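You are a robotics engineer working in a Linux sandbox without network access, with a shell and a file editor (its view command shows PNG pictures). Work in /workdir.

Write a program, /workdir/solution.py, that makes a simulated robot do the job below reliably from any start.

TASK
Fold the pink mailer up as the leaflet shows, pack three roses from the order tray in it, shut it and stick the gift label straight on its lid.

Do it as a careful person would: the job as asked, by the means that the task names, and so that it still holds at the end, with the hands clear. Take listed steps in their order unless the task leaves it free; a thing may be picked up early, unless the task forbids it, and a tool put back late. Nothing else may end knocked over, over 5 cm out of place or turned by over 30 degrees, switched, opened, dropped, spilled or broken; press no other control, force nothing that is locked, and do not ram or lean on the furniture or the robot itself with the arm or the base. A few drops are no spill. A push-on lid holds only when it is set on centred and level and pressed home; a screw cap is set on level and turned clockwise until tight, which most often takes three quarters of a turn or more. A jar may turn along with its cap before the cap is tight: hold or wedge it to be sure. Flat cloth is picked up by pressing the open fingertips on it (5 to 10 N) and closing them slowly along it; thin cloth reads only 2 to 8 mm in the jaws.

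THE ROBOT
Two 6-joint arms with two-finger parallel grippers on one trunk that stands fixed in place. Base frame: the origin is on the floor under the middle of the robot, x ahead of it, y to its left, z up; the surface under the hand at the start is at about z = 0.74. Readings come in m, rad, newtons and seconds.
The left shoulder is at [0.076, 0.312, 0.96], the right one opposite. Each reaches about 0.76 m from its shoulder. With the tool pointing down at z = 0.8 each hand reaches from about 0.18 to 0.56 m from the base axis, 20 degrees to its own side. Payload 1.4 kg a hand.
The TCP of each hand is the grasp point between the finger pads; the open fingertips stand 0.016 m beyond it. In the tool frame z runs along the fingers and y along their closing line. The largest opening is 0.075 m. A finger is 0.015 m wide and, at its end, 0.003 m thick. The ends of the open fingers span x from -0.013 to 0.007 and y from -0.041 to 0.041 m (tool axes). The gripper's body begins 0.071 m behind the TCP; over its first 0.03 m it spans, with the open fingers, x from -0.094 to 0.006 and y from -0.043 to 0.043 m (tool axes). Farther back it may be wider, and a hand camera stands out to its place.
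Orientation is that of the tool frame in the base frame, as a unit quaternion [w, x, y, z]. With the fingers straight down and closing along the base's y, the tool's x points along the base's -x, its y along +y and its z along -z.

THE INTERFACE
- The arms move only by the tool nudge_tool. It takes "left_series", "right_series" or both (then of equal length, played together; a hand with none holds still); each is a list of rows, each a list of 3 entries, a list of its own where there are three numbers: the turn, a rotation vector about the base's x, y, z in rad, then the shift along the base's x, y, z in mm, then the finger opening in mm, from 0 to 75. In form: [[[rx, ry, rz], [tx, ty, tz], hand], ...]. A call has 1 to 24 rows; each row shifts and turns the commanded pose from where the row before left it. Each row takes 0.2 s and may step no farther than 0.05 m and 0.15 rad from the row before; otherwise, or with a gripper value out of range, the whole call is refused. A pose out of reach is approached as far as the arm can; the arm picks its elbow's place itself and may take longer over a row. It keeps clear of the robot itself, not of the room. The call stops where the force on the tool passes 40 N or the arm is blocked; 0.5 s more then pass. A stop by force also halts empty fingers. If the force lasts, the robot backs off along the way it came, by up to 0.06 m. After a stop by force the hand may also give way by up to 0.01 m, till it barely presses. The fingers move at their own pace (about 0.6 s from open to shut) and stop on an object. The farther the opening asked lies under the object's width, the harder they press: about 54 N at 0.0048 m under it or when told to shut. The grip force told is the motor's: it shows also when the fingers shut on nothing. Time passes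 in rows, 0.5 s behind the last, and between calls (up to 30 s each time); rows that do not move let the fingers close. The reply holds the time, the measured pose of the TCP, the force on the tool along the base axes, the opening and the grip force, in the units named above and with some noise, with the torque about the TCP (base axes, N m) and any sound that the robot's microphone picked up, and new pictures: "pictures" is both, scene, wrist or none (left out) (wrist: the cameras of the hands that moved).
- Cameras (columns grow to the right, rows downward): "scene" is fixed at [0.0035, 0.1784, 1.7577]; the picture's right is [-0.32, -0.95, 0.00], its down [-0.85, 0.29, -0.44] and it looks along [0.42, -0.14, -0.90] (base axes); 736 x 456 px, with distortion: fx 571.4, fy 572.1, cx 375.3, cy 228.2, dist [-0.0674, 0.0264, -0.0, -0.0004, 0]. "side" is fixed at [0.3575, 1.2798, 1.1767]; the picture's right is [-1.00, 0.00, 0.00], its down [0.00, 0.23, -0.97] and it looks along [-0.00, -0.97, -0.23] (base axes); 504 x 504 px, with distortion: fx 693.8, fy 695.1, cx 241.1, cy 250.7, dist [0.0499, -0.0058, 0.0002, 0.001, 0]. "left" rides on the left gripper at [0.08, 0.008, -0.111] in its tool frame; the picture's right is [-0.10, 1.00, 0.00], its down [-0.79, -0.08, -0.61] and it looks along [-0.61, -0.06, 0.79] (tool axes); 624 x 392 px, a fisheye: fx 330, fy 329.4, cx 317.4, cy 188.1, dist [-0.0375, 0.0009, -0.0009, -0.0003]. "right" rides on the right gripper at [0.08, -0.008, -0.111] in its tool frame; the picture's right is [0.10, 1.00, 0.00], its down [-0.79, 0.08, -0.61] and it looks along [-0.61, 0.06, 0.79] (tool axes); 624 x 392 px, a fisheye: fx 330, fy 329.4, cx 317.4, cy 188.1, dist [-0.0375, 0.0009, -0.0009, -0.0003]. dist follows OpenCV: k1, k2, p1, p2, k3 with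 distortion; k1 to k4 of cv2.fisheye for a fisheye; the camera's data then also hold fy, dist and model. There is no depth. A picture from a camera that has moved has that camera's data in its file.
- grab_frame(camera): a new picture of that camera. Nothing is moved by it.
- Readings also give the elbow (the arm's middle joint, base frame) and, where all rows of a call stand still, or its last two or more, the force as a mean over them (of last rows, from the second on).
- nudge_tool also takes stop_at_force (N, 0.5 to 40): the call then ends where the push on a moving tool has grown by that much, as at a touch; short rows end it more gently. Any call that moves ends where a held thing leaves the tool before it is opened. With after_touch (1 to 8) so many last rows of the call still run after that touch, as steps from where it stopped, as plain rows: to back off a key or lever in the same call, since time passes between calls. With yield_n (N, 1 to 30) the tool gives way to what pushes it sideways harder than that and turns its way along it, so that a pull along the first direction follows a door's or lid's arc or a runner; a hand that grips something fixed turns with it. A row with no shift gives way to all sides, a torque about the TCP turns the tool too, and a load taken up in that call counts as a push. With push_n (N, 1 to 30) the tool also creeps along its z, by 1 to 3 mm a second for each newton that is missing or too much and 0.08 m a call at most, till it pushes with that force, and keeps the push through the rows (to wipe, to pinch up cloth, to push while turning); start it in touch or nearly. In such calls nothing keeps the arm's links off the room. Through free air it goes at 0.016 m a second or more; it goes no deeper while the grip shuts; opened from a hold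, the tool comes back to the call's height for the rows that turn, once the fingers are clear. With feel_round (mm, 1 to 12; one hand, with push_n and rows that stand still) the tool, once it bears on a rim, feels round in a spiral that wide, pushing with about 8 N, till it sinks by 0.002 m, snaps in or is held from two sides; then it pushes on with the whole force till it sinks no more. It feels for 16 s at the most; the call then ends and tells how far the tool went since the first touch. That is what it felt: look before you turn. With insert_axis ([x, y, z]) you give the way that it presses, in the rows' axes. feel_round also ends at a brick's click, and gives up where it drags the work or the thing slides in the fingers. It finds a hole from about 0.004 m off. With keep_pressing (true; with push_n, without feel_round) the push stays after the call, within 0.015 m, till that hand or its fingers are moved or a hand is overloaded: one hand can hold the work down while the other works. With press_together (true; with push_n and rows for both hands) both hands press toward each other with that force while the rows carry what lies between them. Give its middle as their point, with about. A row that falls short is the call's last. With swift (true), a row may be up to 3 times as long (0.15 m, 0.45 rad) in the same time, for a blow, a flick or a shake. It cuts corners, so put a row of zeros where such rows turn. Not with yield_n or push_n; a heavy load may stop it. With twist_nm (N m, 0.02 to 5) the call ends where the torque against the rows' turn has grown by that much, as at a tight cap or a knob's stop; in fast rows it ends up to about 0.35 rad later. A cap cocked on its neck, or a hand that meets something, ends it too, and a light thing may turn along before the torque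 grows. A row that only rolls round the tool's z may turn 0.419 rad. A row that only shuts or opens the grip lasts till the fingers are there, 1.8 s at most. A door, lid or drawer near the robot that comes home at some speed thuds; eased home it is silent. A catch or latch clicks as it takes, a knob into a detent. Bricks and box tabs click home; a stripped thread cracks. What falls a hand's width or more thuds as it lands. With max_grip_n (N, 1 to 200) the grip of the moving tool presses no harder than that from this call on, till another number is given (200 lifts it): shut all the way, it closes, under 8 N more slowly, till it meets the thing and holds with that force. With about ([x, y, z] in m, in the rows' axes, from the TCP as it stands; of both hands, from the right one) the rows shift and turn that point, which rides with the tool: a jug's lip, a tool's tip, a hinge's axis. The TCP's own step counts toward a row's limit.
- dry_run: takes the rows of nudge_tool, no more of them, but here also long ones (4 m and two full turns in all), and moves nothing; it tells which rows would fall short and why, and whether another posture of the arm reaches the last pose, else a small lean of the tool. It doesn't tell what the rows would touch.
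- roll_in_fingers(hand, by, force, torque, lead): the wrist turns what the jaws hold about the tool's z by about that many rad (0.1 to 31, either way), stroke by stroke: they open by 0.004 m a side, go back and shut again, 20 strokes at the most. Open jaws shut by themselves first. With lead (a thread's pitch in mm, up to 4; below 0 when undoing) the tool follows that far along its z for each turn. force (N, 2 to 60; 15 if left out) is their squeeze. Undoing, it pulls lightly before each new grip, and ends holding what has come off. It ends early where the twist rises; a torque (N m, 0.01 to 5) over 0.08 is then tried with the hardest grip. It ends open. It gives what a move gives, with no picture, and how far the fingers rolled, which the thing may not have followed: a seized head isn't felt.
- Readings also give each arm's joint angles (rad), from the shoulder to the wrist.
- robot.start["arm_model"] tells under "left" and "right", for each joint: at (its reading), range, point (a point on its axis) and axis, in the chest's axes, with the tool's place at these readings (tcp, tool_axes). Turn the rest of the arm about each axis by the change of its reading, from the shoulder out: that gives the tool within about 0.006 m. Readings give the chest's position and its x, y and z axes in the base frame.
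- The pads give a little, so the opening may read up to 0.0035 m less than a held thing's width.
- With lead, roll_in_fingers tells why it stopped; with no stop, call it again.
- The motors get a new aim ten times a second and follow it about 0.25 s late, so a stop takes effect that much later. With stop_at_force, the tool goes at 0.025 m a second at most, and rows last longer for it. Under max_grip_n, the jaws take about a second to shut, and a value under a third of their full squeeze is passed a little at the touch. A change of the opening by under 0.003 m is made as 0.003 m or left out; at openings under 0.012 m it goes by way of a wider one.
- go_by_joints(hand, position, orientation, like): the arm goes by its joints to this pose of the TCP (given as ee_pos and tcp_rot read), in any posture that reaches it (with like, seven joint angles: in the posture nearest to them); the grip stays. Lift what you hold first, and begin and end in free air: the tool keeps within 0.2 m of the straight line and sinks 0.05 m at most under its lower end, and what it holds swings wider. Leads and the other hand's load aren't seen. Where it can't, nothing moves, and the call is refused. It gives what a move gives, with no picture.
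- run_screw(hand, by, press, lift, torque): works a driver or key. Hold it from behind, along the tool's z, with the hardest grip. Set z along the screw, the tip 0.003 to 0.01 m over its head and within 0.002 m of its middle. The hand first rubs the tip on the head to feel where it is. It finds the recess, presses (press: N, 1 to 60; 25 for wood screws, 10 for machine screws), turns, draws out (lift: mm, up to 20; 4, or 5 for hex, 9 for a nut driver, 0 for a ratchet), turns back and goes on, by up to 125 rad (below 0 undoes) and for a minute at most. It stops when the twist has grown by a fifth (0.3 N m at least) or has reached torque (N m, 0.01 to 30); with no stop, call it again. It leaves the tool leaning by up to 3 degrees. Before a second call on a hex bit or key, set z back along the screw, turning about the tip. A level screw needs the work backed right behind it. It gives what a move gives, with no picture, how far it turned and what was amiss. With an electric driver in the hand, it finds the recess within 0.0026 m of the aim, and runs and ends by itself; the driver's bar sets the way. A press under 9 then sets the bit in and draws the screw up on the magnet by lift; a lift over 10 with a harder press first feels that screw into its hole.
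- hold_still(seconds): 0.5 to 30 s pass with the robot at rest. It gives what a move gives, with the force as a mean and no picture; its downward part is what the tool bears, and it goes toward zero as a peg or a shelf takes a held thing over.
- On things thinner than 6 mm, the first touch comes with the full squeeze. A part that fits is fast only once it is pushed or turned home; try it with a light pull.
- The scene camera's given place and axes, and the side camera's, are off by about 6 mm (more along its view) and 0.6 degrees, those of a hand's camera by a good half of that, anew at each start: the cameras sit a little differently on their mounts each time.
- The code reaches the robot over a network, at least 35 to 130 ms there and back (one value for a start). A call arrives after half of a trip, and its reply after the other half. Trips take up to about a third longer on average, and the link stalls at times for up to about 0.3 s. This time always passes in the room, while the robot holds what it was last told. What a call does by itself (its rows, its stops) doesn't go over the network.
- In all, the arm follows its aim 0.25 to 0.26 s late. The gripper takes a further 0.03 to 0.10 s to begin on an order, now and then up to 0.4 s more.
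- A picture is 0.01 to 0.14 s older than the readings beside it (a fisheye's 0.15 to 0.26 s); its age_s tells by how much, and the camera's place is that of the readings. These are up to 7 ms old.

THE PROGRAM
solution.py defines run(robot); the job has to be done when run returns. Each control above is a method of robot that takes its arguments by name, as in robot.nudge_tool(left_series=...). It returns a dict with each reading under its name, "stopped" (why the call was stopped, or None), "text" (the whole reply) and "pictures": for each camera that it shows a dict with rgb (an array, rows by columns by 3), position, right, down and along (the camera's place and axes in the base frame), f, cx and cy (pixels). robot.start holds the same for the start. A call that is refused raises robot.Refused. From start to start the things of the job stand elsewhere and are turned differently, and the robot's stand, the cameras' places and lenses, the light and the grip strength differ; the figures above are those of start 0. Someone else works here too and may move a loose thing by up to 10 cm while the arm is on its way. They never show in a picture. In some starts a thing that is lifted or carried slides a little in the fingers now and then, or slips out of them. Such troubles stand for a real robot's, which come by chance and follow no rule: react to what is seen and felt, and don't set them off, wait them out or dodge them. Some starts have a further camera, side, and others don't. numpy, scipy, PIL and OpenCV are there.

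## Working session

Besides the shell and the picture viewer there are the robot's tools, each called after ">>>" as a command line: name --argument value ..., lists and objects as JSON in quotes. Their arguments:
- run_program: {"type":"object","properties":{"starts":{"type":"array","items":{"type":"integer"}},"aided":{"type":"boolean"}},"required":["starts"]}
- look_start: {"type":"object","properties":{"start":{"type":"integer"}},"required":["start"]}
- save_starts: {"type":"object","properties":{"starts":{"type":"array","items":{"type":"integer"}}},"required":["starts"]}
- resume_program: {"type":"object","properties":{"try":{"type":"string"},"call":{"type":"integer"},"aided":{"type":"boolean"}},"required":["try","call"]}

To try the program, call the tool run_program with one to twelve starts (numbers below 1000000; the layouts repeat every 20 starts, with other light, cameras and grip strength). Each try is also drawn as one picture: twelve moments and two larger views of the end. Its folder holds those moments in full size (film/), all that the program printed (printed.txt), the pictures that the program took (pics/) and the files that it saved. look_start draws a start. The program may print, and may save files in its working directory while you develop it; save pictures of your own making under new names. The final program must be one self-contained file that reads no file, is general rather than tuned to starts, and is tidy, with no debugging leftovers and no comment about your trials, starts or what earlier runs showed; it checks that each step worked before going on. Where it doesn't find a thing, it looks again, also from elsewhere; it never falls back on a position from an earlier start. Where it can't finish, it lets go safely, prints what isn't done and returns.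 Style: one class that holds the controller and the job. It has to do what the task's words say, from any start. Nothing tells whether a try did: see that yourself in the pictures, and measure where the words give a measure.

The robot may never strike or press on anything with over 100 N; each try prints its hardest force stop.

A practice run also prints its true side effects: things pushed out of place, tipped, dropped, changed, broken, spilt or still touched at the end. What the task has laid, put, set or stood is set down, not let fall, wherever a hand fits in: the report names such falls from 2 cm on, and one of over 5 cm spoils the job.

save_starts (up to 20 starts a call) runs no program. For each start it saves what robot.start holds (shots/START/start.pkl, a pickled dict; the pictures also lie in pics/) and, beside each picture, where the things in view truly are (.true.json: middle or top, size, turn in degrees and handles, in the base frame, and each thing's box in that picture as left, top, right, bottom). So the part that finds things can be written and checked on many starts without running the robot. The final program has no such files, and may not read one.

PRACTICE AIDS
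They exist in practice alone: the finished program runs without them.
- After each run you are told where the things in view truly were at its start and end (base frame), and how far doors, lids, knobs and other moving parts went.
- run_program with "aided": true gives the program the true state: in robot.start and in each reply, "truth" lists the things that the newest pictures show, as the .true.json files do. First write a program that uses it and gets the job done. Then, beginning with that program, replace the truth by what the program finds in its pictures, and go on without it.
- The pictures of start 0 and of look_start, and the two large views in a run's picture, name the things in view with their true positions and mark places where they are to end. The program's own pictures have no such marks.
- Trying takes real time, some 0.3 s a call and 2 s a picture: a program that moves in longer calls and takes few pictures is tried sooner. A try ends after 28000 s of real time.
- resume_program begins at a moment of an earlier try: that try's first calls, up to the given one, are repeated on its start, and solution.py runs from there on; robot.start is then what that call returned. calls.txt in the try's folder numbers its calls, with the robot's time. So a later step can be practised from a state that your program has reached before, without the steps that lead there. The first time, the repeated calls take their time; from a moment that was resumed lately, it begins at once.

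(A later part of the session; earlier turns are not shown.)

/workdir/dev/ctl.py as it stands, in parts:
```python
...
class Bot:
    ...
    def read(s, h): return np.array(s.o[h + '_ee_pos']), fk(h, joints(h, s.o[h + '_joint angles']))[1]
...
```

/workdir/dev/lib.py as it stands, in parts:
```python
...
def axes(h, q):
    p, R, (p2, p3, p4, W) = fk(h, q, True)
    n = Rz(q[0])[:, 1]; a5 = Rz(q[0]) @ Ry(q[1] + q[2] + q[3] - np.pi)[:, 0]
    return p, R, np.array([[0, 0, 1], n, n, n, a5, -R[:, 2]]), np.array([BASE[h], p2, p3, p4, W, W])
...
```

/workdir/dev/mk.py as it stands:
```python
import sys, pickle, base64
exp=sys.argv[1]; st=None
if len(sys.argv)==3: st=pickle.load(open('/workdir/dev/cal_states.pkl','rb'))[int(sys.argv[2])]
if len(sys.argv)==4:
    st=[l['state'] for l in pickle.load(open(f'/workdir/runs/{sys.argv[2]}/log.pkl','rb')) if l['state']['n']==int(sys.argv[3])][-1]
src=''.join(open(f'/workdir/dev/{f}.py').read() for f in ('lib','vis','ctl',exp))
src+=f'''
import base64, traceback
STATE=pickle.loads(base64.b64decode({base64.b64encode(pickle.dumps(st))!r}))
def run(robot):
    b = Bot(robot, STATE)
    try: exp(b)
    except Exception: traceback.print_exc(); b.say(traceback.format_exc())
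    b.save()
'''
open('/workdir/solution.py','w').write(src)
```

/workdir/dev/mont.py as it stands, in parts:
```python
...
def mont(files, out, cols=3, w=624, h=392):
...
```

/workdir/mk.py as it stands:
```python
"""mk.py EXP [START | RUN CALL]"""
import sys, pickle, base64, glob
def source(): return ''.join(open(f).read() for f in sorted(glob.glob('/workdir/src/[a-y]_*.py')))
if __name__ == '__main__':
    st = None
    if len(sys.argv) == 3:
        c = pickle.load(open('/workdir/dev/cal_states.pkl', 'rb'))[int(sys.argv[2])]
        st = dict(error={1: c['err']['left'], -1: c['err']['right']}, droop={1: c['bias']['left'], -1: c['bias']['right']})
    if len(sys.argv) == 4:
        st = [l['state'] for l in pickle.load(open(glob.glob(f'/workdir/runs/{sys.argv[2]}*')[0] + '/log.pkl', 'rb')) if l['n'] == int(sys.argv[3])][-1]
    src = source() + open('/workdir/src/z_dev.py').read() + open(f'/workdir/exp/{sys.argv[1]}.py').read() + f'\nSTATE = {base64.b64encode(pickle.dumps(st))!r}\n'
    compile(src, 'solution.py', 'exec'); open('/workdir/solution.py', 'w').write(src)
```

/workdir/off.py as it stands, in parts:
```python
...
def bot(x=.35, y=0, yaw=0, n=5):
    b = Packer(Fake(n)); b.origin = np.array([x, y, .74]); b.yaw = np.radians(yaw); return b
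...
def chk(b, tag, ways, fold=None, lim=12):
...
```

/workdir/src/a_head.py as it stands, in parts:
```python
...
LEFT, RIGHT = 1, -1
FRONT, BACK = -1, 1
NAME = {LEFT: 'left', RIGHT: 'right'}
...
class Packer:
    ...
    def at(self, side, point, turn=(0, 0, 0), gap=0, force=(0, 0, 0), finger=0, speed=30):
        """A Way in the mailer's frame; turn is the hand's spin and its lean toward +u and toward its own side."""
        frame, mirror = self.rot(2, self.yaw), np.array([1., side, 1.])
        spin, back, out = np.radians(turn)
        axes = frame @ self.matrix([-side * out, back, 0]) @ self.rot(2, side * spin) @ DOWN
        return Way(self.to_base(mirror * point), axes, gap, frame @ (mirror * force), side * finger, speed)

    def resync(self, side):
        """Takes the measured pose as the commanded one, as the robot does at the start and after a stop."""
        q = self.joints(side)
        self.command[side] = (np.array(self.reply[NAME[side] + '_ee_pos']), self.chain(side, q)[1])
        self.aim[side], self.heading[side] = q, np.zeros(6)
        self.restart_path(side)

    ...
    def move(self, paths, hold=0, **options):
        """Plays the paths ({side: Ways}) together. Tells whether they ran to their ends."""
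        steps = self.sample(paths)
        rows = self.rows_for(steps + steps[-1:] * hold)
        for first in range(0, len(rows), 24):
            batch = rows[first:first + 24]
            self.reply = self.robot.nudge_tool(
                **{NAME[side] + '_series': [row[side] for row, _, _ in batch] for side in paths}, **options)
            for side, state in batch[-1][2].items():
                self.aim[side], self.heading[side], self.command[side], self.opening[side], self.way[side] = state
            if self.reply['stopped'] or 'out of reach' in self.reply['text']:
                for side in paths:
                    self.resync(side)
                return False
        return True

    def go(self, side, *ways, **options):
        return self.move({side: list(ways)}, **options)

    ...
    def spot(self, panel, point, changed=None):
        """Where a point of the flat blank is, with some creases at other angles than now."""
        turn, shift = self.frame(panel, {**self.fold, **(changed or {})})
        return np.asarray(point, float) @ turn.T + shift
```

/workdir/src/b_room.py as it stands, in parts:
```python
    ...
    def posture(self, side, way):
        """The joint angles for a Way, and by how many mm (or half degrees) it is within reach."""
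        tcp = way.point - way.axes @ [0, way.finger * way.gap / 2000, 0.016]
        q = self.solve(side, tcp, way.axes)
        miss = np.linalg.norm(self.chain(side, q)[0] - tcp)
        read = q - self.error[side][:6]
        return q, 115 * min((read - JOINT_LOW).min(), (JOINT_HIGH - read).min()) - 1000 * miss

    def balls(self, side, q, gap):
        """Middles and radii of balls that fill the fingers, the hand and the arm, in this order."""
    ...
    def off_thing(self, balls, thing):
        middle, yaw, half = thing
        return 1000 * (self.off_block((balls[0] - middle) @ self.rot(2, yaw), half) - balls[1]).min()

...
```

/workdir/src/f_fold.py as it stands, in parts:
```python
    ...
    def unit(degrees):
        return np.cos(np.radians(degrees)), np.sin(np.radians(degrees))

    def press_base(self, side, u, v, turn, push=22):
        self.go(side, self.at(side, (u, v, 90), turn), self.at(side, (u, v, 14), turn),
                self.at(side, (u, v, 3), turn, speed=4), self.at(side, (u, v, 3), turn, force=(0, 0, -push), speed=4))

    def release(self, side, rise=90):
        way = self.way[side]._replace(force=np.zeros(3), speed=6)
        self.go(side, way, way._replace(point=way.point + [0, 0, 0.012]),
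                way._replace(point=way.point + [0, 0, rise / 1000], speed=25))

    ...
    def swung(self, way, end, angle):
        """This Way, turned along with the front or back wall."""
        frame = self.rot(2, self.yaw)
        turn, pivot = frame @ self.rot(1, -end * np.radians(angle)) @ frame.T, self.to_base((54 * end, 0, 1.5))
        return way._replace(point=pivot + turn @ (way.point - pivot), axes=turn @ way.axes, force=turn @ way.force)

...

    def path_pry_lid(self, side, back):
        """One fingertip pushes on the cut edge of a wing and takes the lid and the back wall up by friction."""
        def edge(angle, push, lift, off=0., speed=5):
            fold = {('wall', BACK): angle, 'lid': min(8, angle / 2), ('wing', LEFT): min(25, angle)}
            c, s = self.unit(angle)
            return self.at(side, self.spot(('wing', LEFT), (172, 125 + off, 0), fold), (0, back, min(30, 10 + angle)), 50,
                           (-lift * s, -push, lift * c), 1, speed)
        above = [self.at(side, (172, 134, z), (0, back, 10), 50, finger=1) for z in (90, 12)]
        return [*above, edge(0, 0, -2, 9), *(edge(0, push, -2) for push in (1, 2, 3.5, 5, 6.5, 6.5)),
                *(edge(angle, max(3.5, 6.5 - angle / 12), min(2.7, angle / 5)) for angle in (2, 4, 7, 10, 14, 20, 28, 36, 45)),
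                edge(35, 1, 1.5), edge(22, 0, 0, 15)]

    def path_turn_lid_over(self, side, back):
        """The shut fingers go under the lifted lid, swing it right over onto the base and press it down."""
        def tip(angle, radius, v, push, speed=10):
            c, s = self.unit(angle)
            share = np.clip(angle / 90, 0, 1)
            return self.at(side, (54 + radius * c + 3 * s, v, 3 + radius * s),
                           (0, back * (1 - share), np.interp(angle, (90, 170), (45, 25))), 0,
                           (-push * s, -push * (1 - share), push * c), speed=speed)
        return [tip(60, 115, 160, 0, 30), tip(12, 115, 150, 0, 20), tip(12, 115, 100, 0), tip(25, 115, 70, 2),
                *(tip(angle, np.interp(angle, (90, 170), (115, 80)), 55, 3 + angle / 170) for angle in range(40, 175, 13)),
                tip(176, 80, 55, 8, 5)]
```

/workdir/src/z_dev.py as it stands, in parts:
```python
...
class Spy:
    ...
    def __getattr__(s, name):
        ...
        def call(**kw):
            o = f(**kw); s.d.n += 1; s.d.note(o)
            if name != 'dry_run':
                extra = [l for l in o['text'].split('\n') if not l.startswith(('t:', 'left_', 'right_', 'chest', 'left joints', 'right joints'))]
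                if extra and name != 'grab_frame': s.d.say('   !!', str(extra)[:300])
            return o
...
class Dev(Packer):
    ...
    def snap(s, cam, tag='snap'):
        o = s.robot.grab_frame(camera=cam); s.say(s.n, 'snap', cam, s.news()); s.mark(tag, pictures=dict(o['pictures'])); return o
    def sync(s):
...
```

>>> run_program --starts '[5]' --aided true

```text
start 5: the program ran to its end; ended at 59 s after 29 calls; force stops 0; side effects: none; picture: runs/021_start5/film.png
truly, at the start (base frame, m): pink mailer middle [0.375, -0.074, 0.741], turned -93.0 degrees; rose middle [0.431, 0.299, 0.769], turned -173.0 degrees; pink mailer inside top [0.379, -0.075, 0.743], turned -93.0 degrees; rose middle [0.396, 0.232, 0.769], turned 117.0 degrees; rose middle [0.507, 0.288, 0.769], turned -103.0 degrees; gift label middle [0.42, -0.405, 0.815], turned -66.0 degrees; pink mailer front wall middle [0.293, -0.07, 0.741], turned to -0.0 degrees (shut 90.0, open 0.0); pink mailer right front ear middle [0.288, -0.178, 0.741], turned to -0.0 degrees (shut 90.0, open 0.0); pink mailer right outer wall middle [0.369, -0.191, 0.741], turned to 0.0 degrees (shut 90.0, open 0.0); pink mailer right wall top middle [0.367, -0.223, 0.741], turned to -0.0 degrees (shut 90.0, open 0.0); pink mailer right inner wall middle [0.365, -0.254, 0.741], turned to -0.0 degrees (shut 90.0, open 0.0); pink mailer back wall middle [0.458, -0.079, 0.741], turned to -0.0 degrees (shut 90.0, open 0.0); pink mailer right back ear middle [0.45, -0.187, 0.741], turned to 0.0 degrees (shut 90.0, open 0.0); pink mailer left front ear middle [0.3, 0.038, 0.741], turned to -0.0 degrees (shut 90.0, open 0.0); pink mailer left outer wall middle [0.381, 0.043, 0.741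], turned to 0.0 degrees (shut 90.0, open 0.0); pink mailer left wall top middle [0.383, 0.074, 0.741], turned to -0.0 degrees (shut 90.0, open 0.0)
truly, at the end (base frame, m): pink mailer middle [0.375, -0.075, 0.742], turned -93.0 degrees; rose middle [0.431, 0.299, 0.769], turned -173.0 degrees; pink mailer inside top [0.379, -0.075, 0.743], turned -93.0 degrees; rose middle [0.396, 0.232, 0.769], turned 117.0 degrees; rose middle [0.507, 0.288, 0.769], turned -103.0 degrees; gift label middle [0.42, -0.405, 0.815], turned -66.0 degrees; pink mailer right inner wall middle [0.366, -0.255, 0.742], turned to -0.0 degrees (shut 90.0, open 0.0); pink mailer right wall top middle [0.367, -0.223, 0.742], turned to -0.0 degrees (shut 90.0, open 0.0); label feeder middle [0.461, -0.387, 0.777], turned -66.0 degrees; pink mailer right back ear middle [0.45, -0.187, 0.742], turned to 0.0 degrees (shut 90.0, open 0.0); pink mailer right outer wall middle [0.369, -0.192, 0.742], turned to 0.0 degrees (shut 90.0, open 0.0); pink mailer left wall top middle [0.383, 0.074, 0.742], turned to 0.5 degrees (shut 90.0, open 0.0); pink mailer left outer wall middle [0.381, 0.042, 0.742], turned to -0.0 degrees (shut 90.0, open 0.0); pink mailer left inner wall middle [0.384, 0.105, 0.742], turned to -0.0 degrees (shut 90.0, open 0.0); pink mailer left front ear middle [0.3, 0.038, 0.742], turned to 0.0 degrees (shut 90.0, open 0.0); pink mailer right lid wing middle [0.534, -0.181, 0.742], turned to 1.8 degrees (shut 90.0, open 0.0)
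truly, parts that move: pink mailer front wall turns from 90 (shut) to 0 (open) degrees: -0 at the start, -0 to -0 on the way, 0 at the end; pink mailer right front ear turns from 90 (shut) to 0 (open) degrees: -0 at the start, -0 to -0 on the way, 0 at the end; pink mailer right outer wall turns from 90 (shut) to 0 (open) degrees: 0 at the start, 0 to 0 on the way, 0 at the end; pink mailer right wall top turns from 90 (shut) to 0 (open) degrees: -0 at the start, -0 to -0 on the way, -0 at the end; pink mailer right inner wall turns from 90 (shut) to 0 (open) degrees: -0 at the start, -0 to -0 on the way, -0 at the end; pink mailer back wall turns from 90 (shut) to 0 (open) degrees: -0 at the start, -0 to -0 on the way, -0 at the end; pink mailer right back ear turns from 90 (shut) to 0 (open) degrees: 0 at the start, 0 to 0 on the way, 0 at the end; pink mailer left front ear turns from 90 (shut) to 0 (open) degrees: -0 at the start, -0 to -0 on the way, 0 at the end
```

```bash
cd /workdir && ./lg; cat dev/mont.py; C=4 S=0.75 ./mo side 11
```

```text
/workdir/runs/021_start5
1  r [61,-180,201] d=[1,0,1] F=[-7,0,-2] g=0.0 box=(0,0,0,0)
3  l [24,31,-4] d=[-11,1,-7] F=[4,-1,27] g=0.0 
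4  r [172,-135,14] d=[0,-1,2] F=[1,-1,2] g=50.5 
5 snap right 
6 pry r [158,-90,60] d=[-5,34,13] F=[6,1,0] g=50.5 rlw=2
7 snap side 
8 pry r [104,-99,108] d=[-11,22,6] F=[4,-1,0] g=50.5 
9 snap side 
10 free r [146,-131,74] d=[-3,5,2] F=[-6,0,0] g=50.5 
11 snap side 
12  l [33,31,38] d=[-2,1,-5] F=[-1,0,-2] g=0.0 
13 snap side 
14  l [-29,134,-1] d=[-9,2,-4] F=[0,-1,27] g=0.0 box=(0,-1,0,0)
15 turn3 r [176,-100,46] d=[8,0,19] F=[1,-1,1] g=0.0 
16 snap side 
17 turn6 r [112,-45,99] d=[-14,10,4] F=[5,-1,-2] g=0.0 
18 snap side 
19 turn9 r [33,-52,117] d=[-20,3,0] F=[4,0,-1] g=0.0 
20 snap side 
21 turn13 r [-39,-63,48] d=[-21,-8,-9] F=[1,-1,1] g=0.0 
22 snap side 
23 turn20 r [-35,-67,3] d=[-10,-12,-5] F=[0,-3,10] g=0.0 
24 snap side 
25 back r [60,-179,120] d=[0,1,0] F=[-5,3,0] g=0.0 
26 snap side 
27  l [-20,133,150] d=[0,1,-3] F=[-1,-1,-2] g=0.0 
28 snap side 
29 snap scene 
import sys, glob, cv2, numpy as np, os
def mont(files, out, cols=3, w=624, h=392):
    ims=[]
    for f in files:
        im=cv2.imread(f) if isinstance(f,str) else f
        s=min(w/im.shape[1],h/im.shape[0]); im=cv2.resize(im,None,fx=s,fy=s,interpolation=cv2.INTER_AREA if s<1 else cv2.INTER_CUBIC)
        c=np.zeros((h,w,3),np.uint8); c[:im.shape[0],:im.shape[1]]=im[:h,:w]
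        if isinstance(f,str): cv2.putText(c,os.path.basename(f)[:-4],(5,h-8),0,0.5,(0,255,0),1)
        ims.append(c)
    while len(ims)%cols: ims.append(ims[0]*0)
    cv2.imwrite(out,np.vstack([np.hstack(ims[i:i+cols]) for i in range(0,len(ims),cols)]))
if __name__=='__main__':
    cols=int(os.environ.get('C',3)); s=float(os.environ.get('S',1))
    mont(sys.argv[2:],sys.argv[1],cols,int(624*s),int(392*s))
```

View /workdir/tmp/a.png

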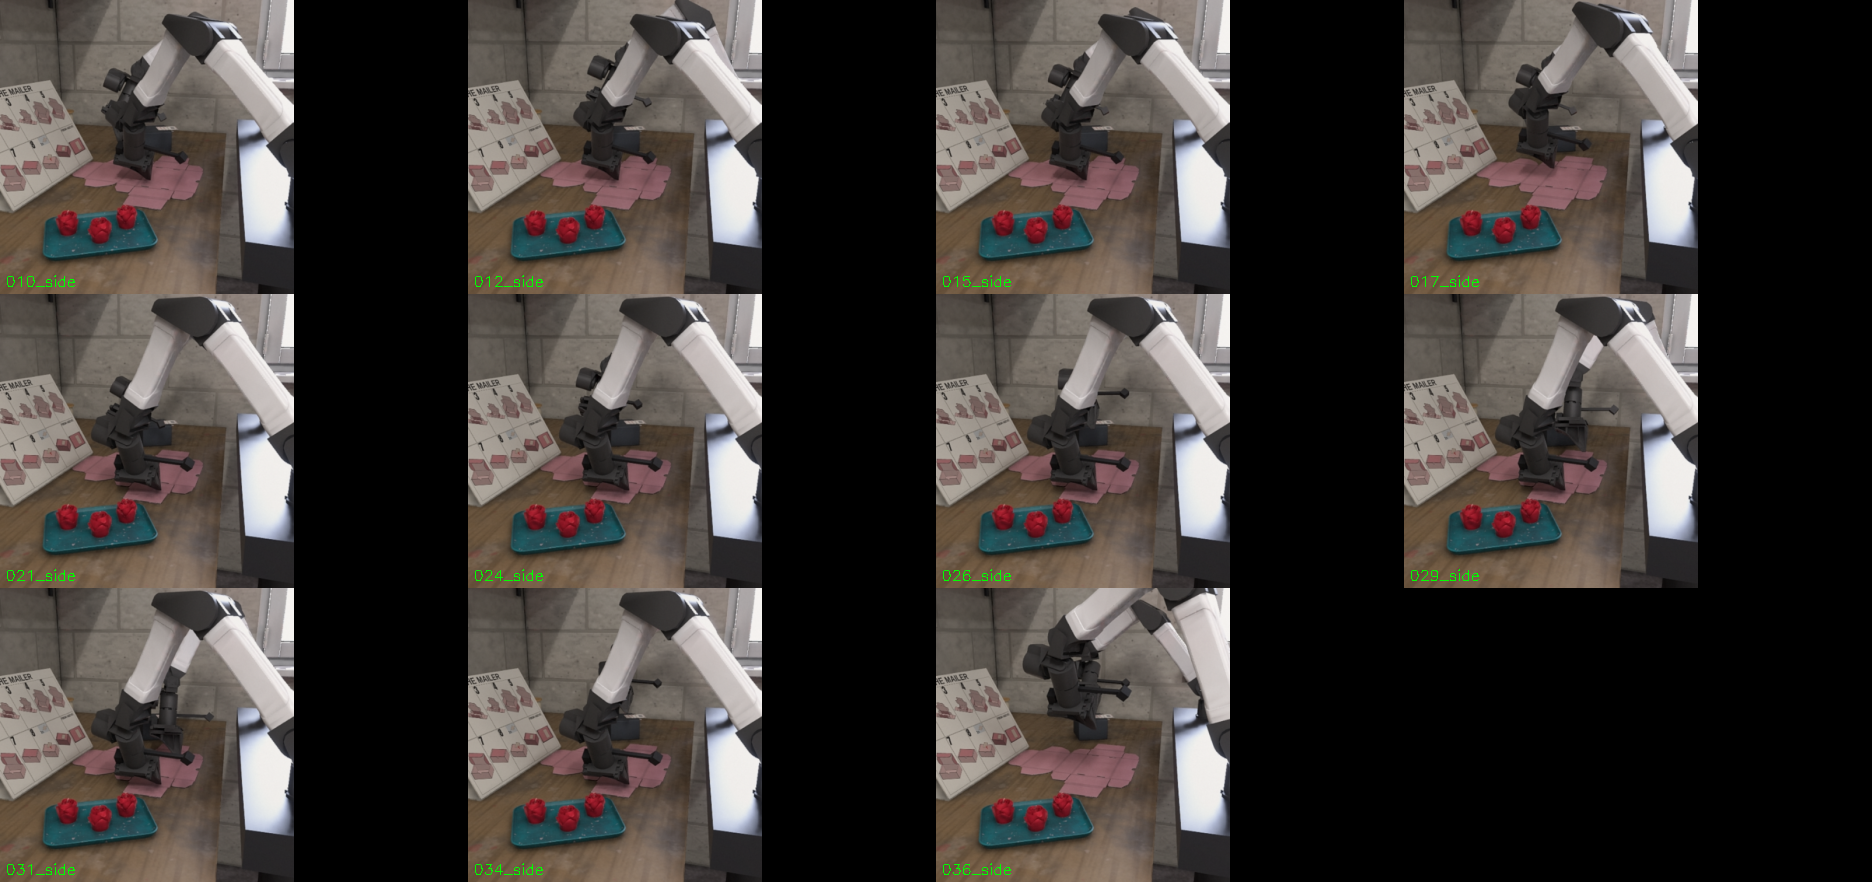

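```bash
cd /workdir && cat > exp/x4.py <<'EOF'
class Exp(Dev):
    def exp(s):
        s.sync(); h = RIGHT; o = LEFT; W = ('wall', BACK)
        s.go(h, s.at(h, (60, 180, 200)))
        s.press_base(o, 42, 30, (0, -10, 30), 28)
        for push, lift, out in ((6.5, 2.7, 10), (9, 2.5, 10), (11, 2.5, 20)):
            def edge(angle, push, lift, off=0., speed=4):
                fold = {('wall', BACK): angle, 'lid': min(8, angle / 2), ('wing', LEFT): min(25, angle)}
                c, n = s.unit(angle)
                return s.at(h, s.spot(('wing', LEFT), (172, 125 + off, 0), fold), (0, -10, out), 50, (-lift * n, -push, lift * c), 1, speed)
            s.go(h, *[s.at(h, (172, 134, z), (0, -10, out), 50, finger=1) for z in (60, 12)], tag='PUSH %s' % push)
            s.go(h, edge(0, 0, -2, 9), *(edge(0, p, -2) for p in (1, 2, 3.5, 5, 6.5, push, push)), pictures='wrist')
            for a in (1, 2, 4, 6, 8, 10, 13, 16, 20, 25, 30, 36, 43):
                s.go(h, edge(a, push, min(lift, a / 4)), pictures='wrist', tag='a%d' % a)
                if a > 4 and s.true[('wing', h)] < 8 and s.true.get(W, 0) < 2: break
            s.go(h, edge(a * .8, 1, 1), edge(a * .6, 0, 0, 20), pictures='wrist', tag='free'); s.snap('left')
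            if s.true.get(W, 0) > 10: break
EOF
python3 mk.py x4 5
```

```text
(no output)
```

>>> run_program --starts '[5]' --aided true

```text
start 5: the program ran to its end; ended at 58 s after 37 calls; force stops 0; side effects: gift mailer is still touched; picture: runs/022_start5/film.png
truly, at the start (base frame, m): pink mailer middle [0.375, -0.074, 0.741], turned -93.0 degrees; rose middle [0.431, 0.299, 0.769], turned -173.0 degrees; pink mailer inside top [0.379, -0.075, 0.743], turned -93.0 degrees; rose middle [0.396, 0.232, 0.769], turned 117.0 degrees; rose middle [0.507, 0.288, 0.769], turned -103.0 degrees; gift label middle [0.42, -0.405, 0.815], turned -66.0 degrees; pink mailer front wall middle [0.293, -0.07, 0.741], turned to -0.0 degrees (shut 90.0, open 0.0); pink mailer right front ear middle [0.288, -0.178, 0.741], turned to -0.0 degrees (shut 90.0, open 0.0); pink mailer right outer wall middle [0.369, -0.191, 0.741], turned to 0.0 degrees (shut 90.0, open 0.0); pink mailer right wall top middle [0.367, -0.223, 0.741], turned to -0.0 degrees (shut 90.0, open 0.0); pink mailer right inner wall middle [0.365, -0.254, 0.741], turned to -0.0 degrees (shut 90.0, open 0.0); pink mailer back wall middle [0.458, -0.079, 0.741], turned to -0.0 degrees (shut 90.0, open 0.0); pink mailer right back ear middle [0.45, -0.187, 0.741], turned to 0.0 degrees (shut 90.0, open 0.0); pink mailer left front ear middle [0.3, 0.038, 0.741], turned to -0.0 degrees (shut 90.0, open 0.0); pink mailer left outer wall middle [0.381, 0.043, 0.741], turned to 0.0 degrees (shut 90.0, open 0.0); pink mailer left wall top middle [0.383, 0.074, 0.741], turned to -0.0 degrees (shut 90.0, open 0.0)
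truly, at the end (base frame, m): pink mailer middle [0.377, -0.072, 0.741], turned -91.0 degrees; rose middle [0.431, 0.299, 0.769], turned -173.0 degrees; pink mailer inside top [0.381, -0.072, 0.743], turned -91.0 degrees; rose middle [0.396, 0.232, 0.769], turned 117.0 degrees; rose middle [0.507, 0.288, 0.769], turned -103.0 degrees; gift label middle [0.42, -0.405, 0.815], turned -66.0 degrees; pink mailer back wall middle [0.46, -0.072, 0.742], turned to 0.5 degrees (shut 90.0, open 0.0); pink mailer left outer wall middle [0.378, 0.045, 0.742], turned to 0.1 degrees (shut 90.0, open 0.0); pink mailer left back ear middle [0.459, 0.036, 0.742], turned to 0.0 degrees (shut 90.0, open 0.0); pink mailer right lid wing middle [0.54, -0.165, 0.756], turned to 43.1 degrees (shut 90.0, open 0.0); pink mailer left wall top middle [0.379, 0.077, 0.742], turned to 0.0 degrees (shut 90.0, open 0.0); pink mailer right back ear middle [0.457, -0.181, 0.742], turned to 0.0 degrees (shut 90.0, open 0.0); pink mailer front wall middle [0.295, -0.071, 0.742], turned to 0.0 degrees (shut 90.0, open 0.0); pink mailer left front ear middle [0.297, 0.038, 0.742], turned to 0.0 degrees (shut 90.0, open 0.0); pink mailer lid middle [0.541, -0.073, 0.742], turned to -0.4 degrees (shut 90.0, open 0.0); pink mailer left inner wall middle [0.379, 0.109, 0.742], turned to -0.0 degrees (shut 90.0, open 0.0)
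truly, parts that move: pink mailer front wall turns from 90 (shut) to 0 (open) degrees: -0 at the start, -0 to -0 on the way, 0 at the end; pink mailer right front ear turns from 90 (shut) to 0 (open) degrees: -0 at the start, -0 to -0 on the way, -0 at the end; pink mailer right outer wall turns from 90 (shut) to 0 (open) degrees: 0 at the start, 0 to 0 on the way, 0 at the end; pink mailer right wall top turns from 90 (shut) to 0 (open) degrees: -0 at the start, -0 to -0 on the way, -0 at the end; pink mailer right inner wall turns from 90 (shut) to 0 (open) degrees: -0 at the start, -0 to -0 on the way, -0 at the end; pink mailer back wall turns from 90 (shut) to 0 (open) degrees: -0 at the start, -0 to 2.4 on the way, 0.5 at the end; pink mailer right back ear turns from 90 (shut) to 0 (open) degrees: 0 at the start, 0 to 0 on the way, 0 at the end; pink mailer left front ear turns from 90 (shut) to 0 (open) degrees: -0 at the start, -0 to -0 on the way, 0 at the end
```

```bash
cd /workdir && ./lg
```

```text
/workdir/runs/022_start5
1  r [61,-180,201] d=[1,0,1] F=[-7,0,-2] g=0.0 box=(0,0,0,0)
3  l [26,32,-6] d=[-16,2,-9] F=[3,-2,29] g=0.0 
4 PUSH 6.5 r [173,-137,14] d=[1,-3,2] F=[0,0,2] g=50.5 
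5  r [168,-123,2] d=[-4,2,2] F=[-2,-6,2] g=50.8 
6 a1 r [168,-123,2] d=[-4,2,-1] F=[2,-5,-1] g=50.8 
7 a2 r [168,-123,2] d=[-4,2,-5] F=[0,-6,-2] g=50.8 rlw=1
8 a4 r [168,-122,12] d=[-3,3,-2] F=[2,-5,-3] g=50.8 bw=1 rlw=10
9 a6 r [168,-122,17] d=[-3,3,-3] F=[-1,-6,-3] g=50.8 bw=2 rlw=13
10 a8 r [167,-97,33] d=[-2,28,6] F=[2,0,-1] g=50.5 bw=0 rlw=0
11 free r [174,-139,26] d=[3,6,8] F=[5,1,0] g=50.5 
12 snap left 
13 PUSH 9 r [173,-136,16] d=[1,-2,4] F=[0,-1,2] g=50.5 
14  r [168,-121,1] d=[-4,4,1] F=[-1,-8,4] g=51.0 
15 a1 r [168,-121,1] d=[-4,4,-2] F=[3,-6,-2] g=51.0 
16 a2 r [170,-117,5] d=[-2,8,-2] F=[1,-7,-2] g=51.0 box=(1,1,1,0) rlw=3
17 a4 r [168,-64,20] d=[-4,61,7] F=[0,-1,-2] g=50.5 box=(2,2,2,0) rlw=2
18 a6 r [170,-63,29] d=[0,62,9] F=[-1,1,-3] g=50.5 
19 free r [172,-141,13] d=[1,4,-1] F=[6,1,-1] g=50.5 
20 snap left 
21 PUSH 11 r [173,-139,15] d=[1,-5,3] F=[1,0,3] g=50.5 
22  r [172,-115,2] d=[0,10,2] F=[-5,-9,4] g=51.0 
23 a1 r [173,-114,3] d=[1,11,0] F=[0,-8,-1] g=51.2 
24 a2 r [172,-114,4] d=[0,11,-3] F=[0,-8,-2] g=51.0 rlw=4
25 a4 r [172,-111,14] d=[1,14,1] F=[-1,-8,-2] g=51.0 rlw=16
26 a6 r [170,-84,34] d=[-1,41,13] F=[1,-2,0] g=50.7 rlw=64
27 a8 r [169,-73,36] d=[0,52,9] F=[5,-1,-3] g=50.7 rlw=82
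28 a10 r [166,-71,46] d=[-1,54,12] F=[6,-1,-2] g=50.7 bw=1 rlw=86 tk=-2
29 a13 r [158,-58,60] d=[-6,66,17] F=[5,1,-1] g=50.5 bw=0 rlw=43 tk=-1
30 a16 r [156,-59,72] d=[-4,65,19] F=[6,1,-1] g=50.5 
31 a20 r [149,-57,83] d=[-6,65,20] F=[6,1,0] g=50.5 
32 a25 r [139,-59,93] d=[-7,62,18] F=[7,1,-1] g=50.5 
33 a30 r [129,-59,100] d=[-10,62,17] F=[5,1,0] g=50.5 
34 a36 r [119,-61,107] d=[-12,61,16] F=[6,0,0] g=50.5 
35 a43 r [107,-61,116] d=[-12,60,16] F=[6,0,0] g=50.5 
36 free r [139,-134,86] d=[-2,6,2] F=[-7,0,0] g=50.5 
37 snap left 
```

```bash
cd /workdir && python3 - <<'EOF'
s=open('src/f_fold.py').read()
a=s.index('    def path_pry_lid'); b=s.index('    def path_turn_lid_over')
s=s[:a]+'''    def path_pry_wing(self, side, back, force=9):
        """One fingertip pushes on the cut edge of a flat wing and takes it up by friction, till the crease sets."""
        turn = (0, back, 12)

        def edge(angle, push, lift, radius=48.6):
            c, s = self.unit(angle)
            return self.at(side, (173, 76.4 + radius * c, radius * s), turn, 50,
                           (0, -push * c - lift * s, lift * c - push * s), 1, 4)
        return [self.at(side, (173, 134, 70), turn, 50, finger=1), self.at(side, (173, 134, 12), turn, 50, finger=1),
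                edge(0, 0, -2, 57), *(edge(0, force * share, -2) for share in (.1, .25, .4, .6, .8, 1, 1)),
                *(edge(angle, np.interp(angle, (15, 45), (force, 6)), min(2.7, angle / 6)) for angle in range(4, 58, 4)),
                edge(48, 2, 1), self.at(side, (173, 132, 35), turn, 50, finger=1, speed=8)]

    def path_grip_wing(self, side, back, angle):
        """The outer finger slides down behind a lifted wing and stands it up; then the fingers shut on it."""
        def pad(angle, out, depth, gap=40, push=3., off=0.):
            (c, s), (co, so) = self.unit(angle), self.unit(out)
            return self.at(side, (165, 76.4 + 48.6 * c + 1.5 * s - depth * so + off, 48.6 * s - depth * co),
                           (0, back, out), gap, (0, -push * s, push * c), 1, 5)
        depth = min(20, 48.6 * self.unit(angle)[1] - 1)
        return [pad(angle, 25, depth, push=0, off=8), pad(angle, 25, depth, push=0),
                *(pad(angle + (60 - angle) * t, 25, depth + (28 - depth) * t) for t in (.25, .5, .75, 1)),
                pad(65, 25, 28, 26, 1), pad(65, 25, 28, 14, 1), pad(65, 25, 28, 0, 1, -1.5)]

'''+s[b:]
open('src/f_fold.py','w').write(s)
EOF
cat > exp/x4.py <<'EOF'
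class Exp(Dev):
    def exp(s):
        s.sync(); h = RIGHT; o = LEFT; W = ('wall', BACK)
        for side in NAME: s.press_base(side, 0, 110, (0, -5, 15), 6)
        for du, f in ((-10, -2), (-20, -3), (-30, -3), (-30, 0)):
            s.move({side: [s.at(side, (du, 110, 3), (0, -5, 15), force=(f, 0, -6), speed=4)] for side in NAME}, pictures='wrist', tag='drag')
        for side in NAME: s.release(side)
        s.snap('left'); s.sync()
        s.go(h, s.at(h, (60, 180, 120)))
        s.press_base(o, 150, 25, (0, -20, 30), 25)
        P = s.path_pry_wing(h, -5); s.go(h, *P[:2]); s.go(h, *P[2:-2], tag='pry', pictures='wrist'); s.go(h, *P[-2:], tag='free', pictures='wrist')
        P = s.path_grip_wing(h, -5, s.true[('wing', h)]); s.go(h, *P, hold=3, tag='grip', pictures='wrist')
        s.release(o, 40); s.press_base(o, -20, 132, (0, 0, 35), 25)
        g = P[-1]._replace(force=np.array([0, 0, 2.5]), speed=12)
        for a in (15, 30, 45, 60): s.go(h, s.swung(g, BACK, a - 7), s.swung(g, BACK, a), tag='raise%d' % a, pictures='wrist')
        s.snap('side')
        g = s.swung(g._replace(force=np.zeros(3)), BACK, 35); s.go(h, g, tag='lower'); g = g._replace(gap=30, finger=-h); s.go(h, g._replace(gap=0), g._replace(gap=50), hold=2)
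        s.go(h, g._replace(gap=50, point=g.point - 0.07 * g.axes[:, 2]), s.at(h, (100, 190, 150), (0, -20, 40)), tag='off', pictures='wrist'); s.snap('side')
        P = s.path_turn_lid_over(h, -22)
        for a, b in ((1, 3), (3, 6), (6, 9), (9, 13), (13, 20)):
            s.go(h, *P[a:b], tag='turn%d' % b, pictures='wrist'); s.snap('side')
        s.go(h, *[p._replace(force=np.zeros(3), speed=20) for p in P[-2:7:-1]], s.at(h, (60, 180, 120), (0, 0, 45)), tag='back', pictures='wrist')
        s.release(o, 150); s.snap('side'); s.snap('scene')
EOF
python3 mk.py x4 5; cat > mo <<'EOF'
#!/bin/bash
# mo CAM N : montage of the last N pictures of a camera of the last run
d=/workdir/runs/$(ls /workdir/runs | tail -1); [ -n "$R" ] && d=$(ls -d /workdir/runs/$R*)
python3 - $1 $(ls $d/pics/*$1.png | tail -$2 | head -${H:-99}) <<'PY'
import sys, os, cv2; sys.path.insert(0, '/workdir/dev'); from mont import mont
s = float(os.environ.get('S', 0.7)); c = int(os.environ.get('C', 4))
if sys.argv[1] == 'side': mont([cv2.imread(f)[130:400, 70:430] for f in sys.argv[2:]], '/workdir/tmp/a.png', c, int(540 * s), int(405 * s))
else: mont(sys.argv[2:], '/workdir/tmp/a.png', c, int(624 * s), int(392 * s))
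PY
EOF
python3 - <<'EOF'
import sys; sys.path.insert(0,'/workdir')
from off import *
b=bot(.36,-.074,-3)
chk(b,'pry',{-1:b.path_pry_wing(-1,-5)[-3],1:b.at(1,(150,25,3),(0,-20,30))},lim=-99)
g=b.path_grip_wing(-1,-5,25)[-1]
for a in (0,30,60,75): chk(b,str(a),{-1:b.swung(g,1,a),1:b.at(1,(-20,132,3),(0,0,35))},lim=-99)
EOF
```

```text
pry | r reach=62 trunk=249 table=46 q=[11,60,57,56,10,-15] {} | l reach=93 trunk=211 table=6 q=[-31,61,72,15,-16,33] {} | apart=77
0 | r reach=87 trunk=242 table=23 q=[6,58,69,43,24,-11] {} | l reach=111 trunk=85 table=6 q=[-22,40,115,12,-33,23] {} | apart=248
30 | r reach=115 trunk=176 table=75 q=[9,27,117,-4,18,-11] {} | l reach=111 trunk=85 table=6 q=[-22,40,115,12,-33,23] {} | apart=236
60 | r reach=42 trunk=123 table=57 q=[14,16,154,-57,9,-8] {} | l reach=111 trunk=85 table=6 q=[-22,40,115,12,-33,23] {} | apart=229
75 | r reach=-20 trunk=58 table=28 q=[19,31,166,-98,4,-5] {} | l reach=111 trunk=85 table=6 q=[-22,40,115,12,-33,23] {} | apart=228
```

>>> run_program --starts '[5]' --aided true

```text
start 5: the program ran to its end; ended at 90 s after 41 calls; force stops 1, the hardest at 40 N; side effects: none; picture: runs/023_start5/film.png
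truly, at the start (base frame, m): pink mailer middle [0.375, -0.074, 0.741], turned -93.0 degrees; rose middle [0.431, 0.299, 0.769], turned -173.0 degrees; pink mailer inside top [0.379, -0.075, 0.743], turned -93.0 degrees; rose middle [0.396, 0.232, 0.769], turned 117.0 degrees; rose middle [0.507, 0.288, 0.769], turned -103.0 degrees; gift label middle [0.42, -0.405, 0.815], turned -66.0 degrees; pink mailer front wall middle [0.293, -0.07, 0.741], turned to -0.0 degrees (shut 90.0, open 0.0); pink mailer right front ear middle [0.288, -0.178, 0.741], turned to -0.0 degrees (shut 90.0, open 0.0); pink mailer right outer wall middle [0.369, -0.191, 0.741], turned to 0.0 degrees (shut 90.0, open 0.0); pink mailer right wall top middle [0.367, -0.223, 0.741], turned to -0.0 degrees (shut 90.0, open 0.0); pink mailer right inner wall middle [0.365, -0.254, 0.741], turned to -0.0 degrees (shut 90.0, open 0.0); pink mailer back wall middle [0.458, -0.079, 0.741], turned to -0.0 degrees (shut 90.0, open 0.0); pink mailer right back ear middle [0.45, -0.187, 0.741], turned to 0.0 degrees (shut 90.0, open 0.0); pink mailer left front ear middle [0.3, 0.038, 0.741], turned to -0.0 degrees (shut 90.0, open 0.0); pink mailer left outer wall middle [0.381, 0.043, 0.741], turned to 0.0 degrees (shut 90.0, open 0.0); pink mailer left wall top middle [0.383, 0.074, 0.741], turned to -0.0 degrees (shut 90.0, open 0.0)
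truly, at the end (base frame, m): pink mailer middle [0.352, -0.067, 0.742], turned -89.0 degrees; rose middle [0.431, 0.299, 0.769], turned -173.0 degrees; pink mailer inside top [0.356, -0.067, 0.743], turned -89.0 degrees; rose middle [0.396, 0.232, 0.769], turned 117.0 degrees; rose middle [0.507, 0.288, 0.769], turned -103.0 degrees; gift label middle [0.42, -0.405, 0.815], turned -66.0 degrees; pink mailer right inner wall middle [0.355, -0.247, 0.742], turned to 0.4 degrees (shut 90.0, open 0.0); pink mailer right wall top middle [0.355, -0.216, 0.742], turned to 0.4 degrees (shut 90.0, open 0.0); pink mailer right back ear middle [0.434, -0.174, 0.748], turned to -0.2 degrees (shut 90.0, open 0.0); pink mailer right outer wall middle [0.354, -0.184, 0.742], turned to 0.2 degrees (shut 90.0, open 0.0); label feeder middle [0.461, -0.387, 0.777], turned -66.0 degrees; pink mailer right lid wing middle [0.511, -0.157, 0.78], turned to 36.6 degrees (shut 90.0, open 0.0); pink mailer right front ear middle [0.273, -0.177, 0.742], turned to -0.0 degrees (shut 90.0, open 0.0); pink mailer left back ear middle [0.43, 0.043, 0.748], turned to 1.1 degrees (shut 90.0, open 0.0); pink mailer left outer wall middle [0.349, 0.05, 0.742], turned to -0.0 degrees (shut 90.0, open 0.0); pink mailer back wall middle [0.434, -0.065, 0.748], turned to 13.6 degrees (shut 90.0, open 0.0)
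truly, parts that move: pink mailer front wall turns from 90 (shut) to 0 (open) degrees: -0 at the start, -0 to 0.2 on the way, 0.2 at the end; pink mailer right front ear turns from 90 (shut) to 0 (open) degrees: -0 at the start, -0 to -0 on the way, -0 at the end; pink mailer right outer wall turns from 90 (shut) to 0 (open) degrees: 0 at the start, 0 to 0.2 on the way, 0.2 at the end; pink mailer right wall top turns from 90 (shut) to 0 (open) degrees: -0 at the start, -0 to 0.4 on the way, 0.4 at the end; pink mailer right inner wall turns from 90 (shut) to 0 (open) degrees: -0 at the start, -0 to 0.4 on the way, 0.4 at the end; pink mailer back wall turns from 90 (shut) to 0 (open) degrees: -0 at the start, -0 to 46.4 on the way, 13.6 at the end; pink mailer right back ear turns from 90 (shut) to 0 (open) degrees: 0 at the start, -0.2 to 0.1 on the way, -0.2 at the end; pink mailer left front ear turns from 90 (shut) to 0 (open) degrees: -0 at the start, -0 to 5.3 on the way, 0.8 at the end
```

```bash
cd /workdir && ./lg; ./mo side 8
```

```text
/workdir/runs/023_start5
1  l [-5,112,2] d=[-5,2,-1] F=[0,1,8] g=0.0 box=(0,0,0,0)
2  r [-1,-111,3] d=[-1,-1,0] F=[2,0,10] g=0.0 
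3 drag l [-12,113,3] d=[-2,3,0] F=[5,0,4] g=0.0 box=(-4,0,0,0)
3 drag r [-5,-111,4] d=[5,-1,1] F=[4,-2,5] g=0.0 
4 drag l [-27,114,3] d=[-7,4,0] F=[6,-2,5] g=0.0 box=(-16,0,1,0)
4 drag r [-18,-112,4] d=[2,-2,1] F=[6,-1,7] g=0.0 
5 drag l [-37,115,3] d=[-7,5,0] F=[6,-1,5] g=0.0 box=(-25,1,1,0)
5 drag r [-29,-112,4] d=[1,-2,1] F=[6,0,6] g=0.0 
6 drag l [-37,116,2] d=[-7,6,-1] F=[1,0,5] g=0.0 
6 drag r [-28,-112,4] d=[2,-2,1] F=[2,0,5] g=0.0 
7  l [-30,112,90] d=[0,2,-3] F=[-1,1,-2] g=0.0 
8  r [-27,-111,92] d=[3,-1,-1] F=[0,-1,-3] g=0.0 
9 snap left 
10  r [61,-179,120] d=[1,1,0] F=[-5,1,0] g=0.0 box=(0,0,1,0)
11  l [142,27,-6] d=[-8,2,-9] F=[2,-1,26] g=0.0 
12  r [173,-136,14] d=[0,-2,2] F=[1,0,2] g=50.5 
14 pry r [172,-71,38] d=[-1,32,-2] F=[-1,0,-1] g=50.5 rlw=9
15 free r [172,-128,32] d=[-1,4,-3] F=[7,0,-2] g=50.5 
16 grip r [168,-92,32] d=[3,-7,13] F=[2,-3,5] g=2.0 rlw=65
17  l [149,28,38] d=[-1,3,-5] F=[0,1,-3] g=0.0 box=(0,3,1,0) rlw=64
18  l [-29,136,-2] d=[-9,4,-5] F=[1,0,27] g=0.0 rlw=63
19 raise15 r [157,-87,50] d=[1,-2,3] F=[4,-2,0] g=2.0 bw=6 l=8 rlw=64
20 raise30 r [142,-87,73] d=[1,-2,1] F=[5,-2,0] g=2.0 box=(0,3,1,1) bw=15 l=14 lfe=1 low=1
21 raise45 r [121,-87,92] d=[1,-2,0] F=[4,-1,-2] g=2.0 bw=30 l=15
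22 raise60 r [96,-87,106] d=[1,-2,0] F=[2,-1,3] g=2.0 box=(0,3,1,0) bw=46 l=13 low=0 rlw=65
23 snap side 
24 lower r [136,-88,81] d=[1,-3,1] F=[-5,-1,2] g=2.0 bw=23 l=12
25  r [134,-86,79] d=[-1,-1,-1] F=[-4,1,2] g=49.6 bw=17 l=2 rlw=36
26 off r [100,-191,150] d=[0,-1,0] F=[-4,2,0] g=0.0 
27 snap side 
   !! ['stops so far: 1, the hardest at 40 N', 'stopped in row 9 (right hand): the force on the tool passed its limit at 40 N (the readings are from after the stop); the commanded pose is now the measured one']
28 turn3 r [158,-158,46] d=[-10,-58,19] F=[4,0,2] g=0.0 
29 snap side 
   !! ['stops so far: 1, the hardest at 40 N']
30 turn6 r [125,-56,100] d=[-1,-1,5] F=[7,-3,-1] g=0.0 box=(3,9,4,14) bw=31 l=4 lbe=2 lfe=5 liw=1 low=7 lwt=6 rlw=60
31 snap side 
   !! ['stops so far: 1, the hardest at 40 N']
32 turn9 r [27,-54,114] d=[-26,1,-3] F=[3,-1,-2] g=0.0 box=(2,5,4,0) bw=14 lbe=1 lfe=1 low=0 lwt=1
33 snap side 
   !! ['stops so far: 1, the hardest at 40 N']
34 turn13 r [-45,-62,47] d=[-27,-7,-9] F=[1,-1,2] g=0.0 
35 snap side 
   !! ['stops so far: 1, the hardest at 40 N']
36 turn20 r [-45,-65,4] d=[-20,-10,-5] F=[0,-3,11] g=0.0 
37 snap side 
   !! ['stops so far: 1, the hardest at 40 N']
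38 back r [55,-178,119] d=[-5,2,-1] F=[-3,3,1] g=0.0 
   !! ['stops so far: 1, the hardest at 40 N']
39  l [29,65,212] d=[49,-67,59] F=[0,-1,-2] g=0.0 rlw=37
40 snap side 
41 snap scene 
```

View /workdir/tmp/a.png

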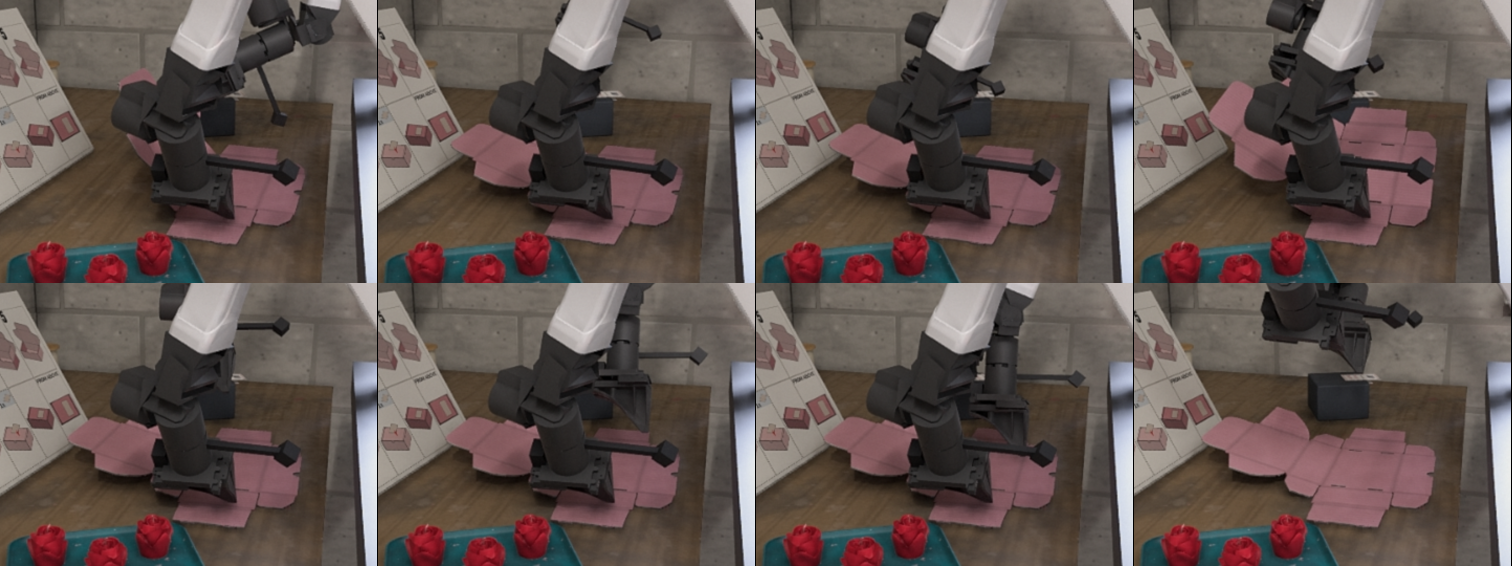

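```bash
cd /workdir && python3 - <<'EOF'
s=open('src/a_head.py').read()
s=s.replace('''                for side in paths:
                    self.resync(side)
                return False''','''                for side in NAME:
                    self.resync(side)
                return False''')
open('src/a_head.py','w').write(s)
s=open('src/z_dev.py').read()
s=s.replace("'chest', 'left joints'","'chest', 'stops so far', 'left joints'")
open('src/z_dev.py','w').write(s)
s=open('src/f_fold.py').read()
b=s.index('    def path_turn_lid_over')
s=s[:b]+'''    def path_turn_lid_over(self, side, back, start):
        """The shut fingers go under the lifted tuck's side, swing the lid right over onto the base and press it."""
        def tip(angle, v=50, push=1., speed=14):
            c, s = self.unit(angle)
            radius = np.interp(angle, (90, 170), (180, 90))
            share = np.clip(angle / 100, 0, 1)
            force = push * 300 / radius * np.array([-s, -1.6 * (1 - share), c])
            return self.at(side, (54 + radius * c + 3 * s, v, 3 + radius * s),
                           (0, back * (1 - share), np.interp(angle, (90, 170), (45, 20))), 0, force, speed=speed)
        return [tip(start + 25, 125, 0, 30), tip(start - 6, 115, 0, 20), tip(start - 6, 65, 0), tip(start + 3, 55, 0.6, 6),
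                *(tip(angle) for angle in np.linspace(start + 12, 172, 13)), tip(177, push=2.5, speed=5)]
'''
open('src/f_fold.py','w').write(s)
EOF
cat > exp/x5.py <<'EOF'
class Exp(Dev):
    def exp(s):
        h = RIGHT; o = LEFT; W = ('wall', BACK); s.snap('right'); s.sync()
        P = s.path_turn_lid_over(h, -25, s.true[W] + 1)
        for a, b in ((0, 3), (3, 6), (6, 9), (9, 13), (13, 20)):
            if not s.go(h, *P[a:b], tag='turn%d' % b, pictures='wrist'): return
            s.snap('side')
        s.go(h, *[p._replace(force=np.zeros(3), speed=20) for p in P[-2:9:-1]], s.at(h, (70, 50, 170), (0, 0, 45)), s.at(h, (70, 150, 170), (0, 0, 45)), tag='back', pictures='wrist')
        s.release(o, 100); s.go(o, s.at(o, (-60, 280, 200))); s.snap('side')
        def tip(a, v=40, r=135):
            c, n = s.unit(a); return s.at(h, (54 + r * c - 5 * n, v, r * n + 5 * c), (0, -35 + (90 - a) / 4, 35), speed=10)
        s.go(h, tip(110, 160, 170)._replace(speed=25), tip(110)._replace(speed=25), *[tip(a) for a in (90, 75, 60)], tag='tip', pictures='wrist'); s.snap('side')
        s.go(h, *[tip(a) for a in (45, 35, 25)], tag='tip', pictures='wrist'); s.snap('side')
EOF
python3 mk.py x5 023 26
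python3 - <<'EOF'
import sys; sys.path.insert(0,'/workdir')
from off import *
b=bot(.35,-.07,-1); F=(np.array([.461,-.387,.777]),np.radians(-66),np.array([.06,.06,.038]))
for i,w in enumerate(b.path_turn_lid_over(-1,-25,18)):
    if i<3 or i%3==0: chk(b,str(i)+' feeder %.0f'%b.off_thing(b.balls(-1,b.posture(-1,w)[0],0),F),{-1:w,1:b.at(1,(-20,132,3),(0,0,35))},lim=-99)
EOF
```

```text
0 feeder 87 | r reach=86 trunk=257 table=127 q=[-4,47,72,45,45,-4] {} | l reach=108 trunk=68 table=6 q=[-23,37,121,7,-32,26] {} | apart=296
1 feeder 37 | r reach=88 trunk=255 table=41 q=[-2,58,75,21,44,-10] {} | l reach=108 trunk=68 table=6 q=[-23,37,121,7,-32,26] {} | apart=308
2 feeder 80 | r reach=93 trunk=256 table=41 q=[3,57,77,15,41,-16] {} | l reach=108 trunk=68 table=6 q=[-23,37,121,7,-32,26] {} | apart=267
3 feeder 100 | r reach=94 trunk=263 table=69 q=[5,54,75,21,41,-17] {} | l reach=108 trunk=68 table=6 q=[-23,37,121,7,-32,26] {} | apart=251
6 feeder 140 | r reach=91 trunk=250 table=150 q=[6,41,78,40,43,-15] {} | l reach=108 trunk=68 table=6 q=[-23,37,121,7,-32,26] {} | apart=222
9 feeder 170 | r reach=81 trunk=207 table=185 q=[7,25,96,48,44,-13] {} | l reach=108 trunk=68 table=6 q=[-23,37,121,7,-32,26] {} | apart=213
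12 feeder 157 | r reach=107 trunk=124 table=122 q=[14,15,120,35,33,-18] {} | l reach=108 trunk=68 table=6 q=[-23,37,121,7,-32,26] {} | apart=195
15 feeder 146 | r reach=97 trunk=61 table=41 q=[20,24,127,21,21,-23] {} | l reach=108 trunk=68 table=6 q=[-23,37,121,7,-32,26] {} | apart=181
```

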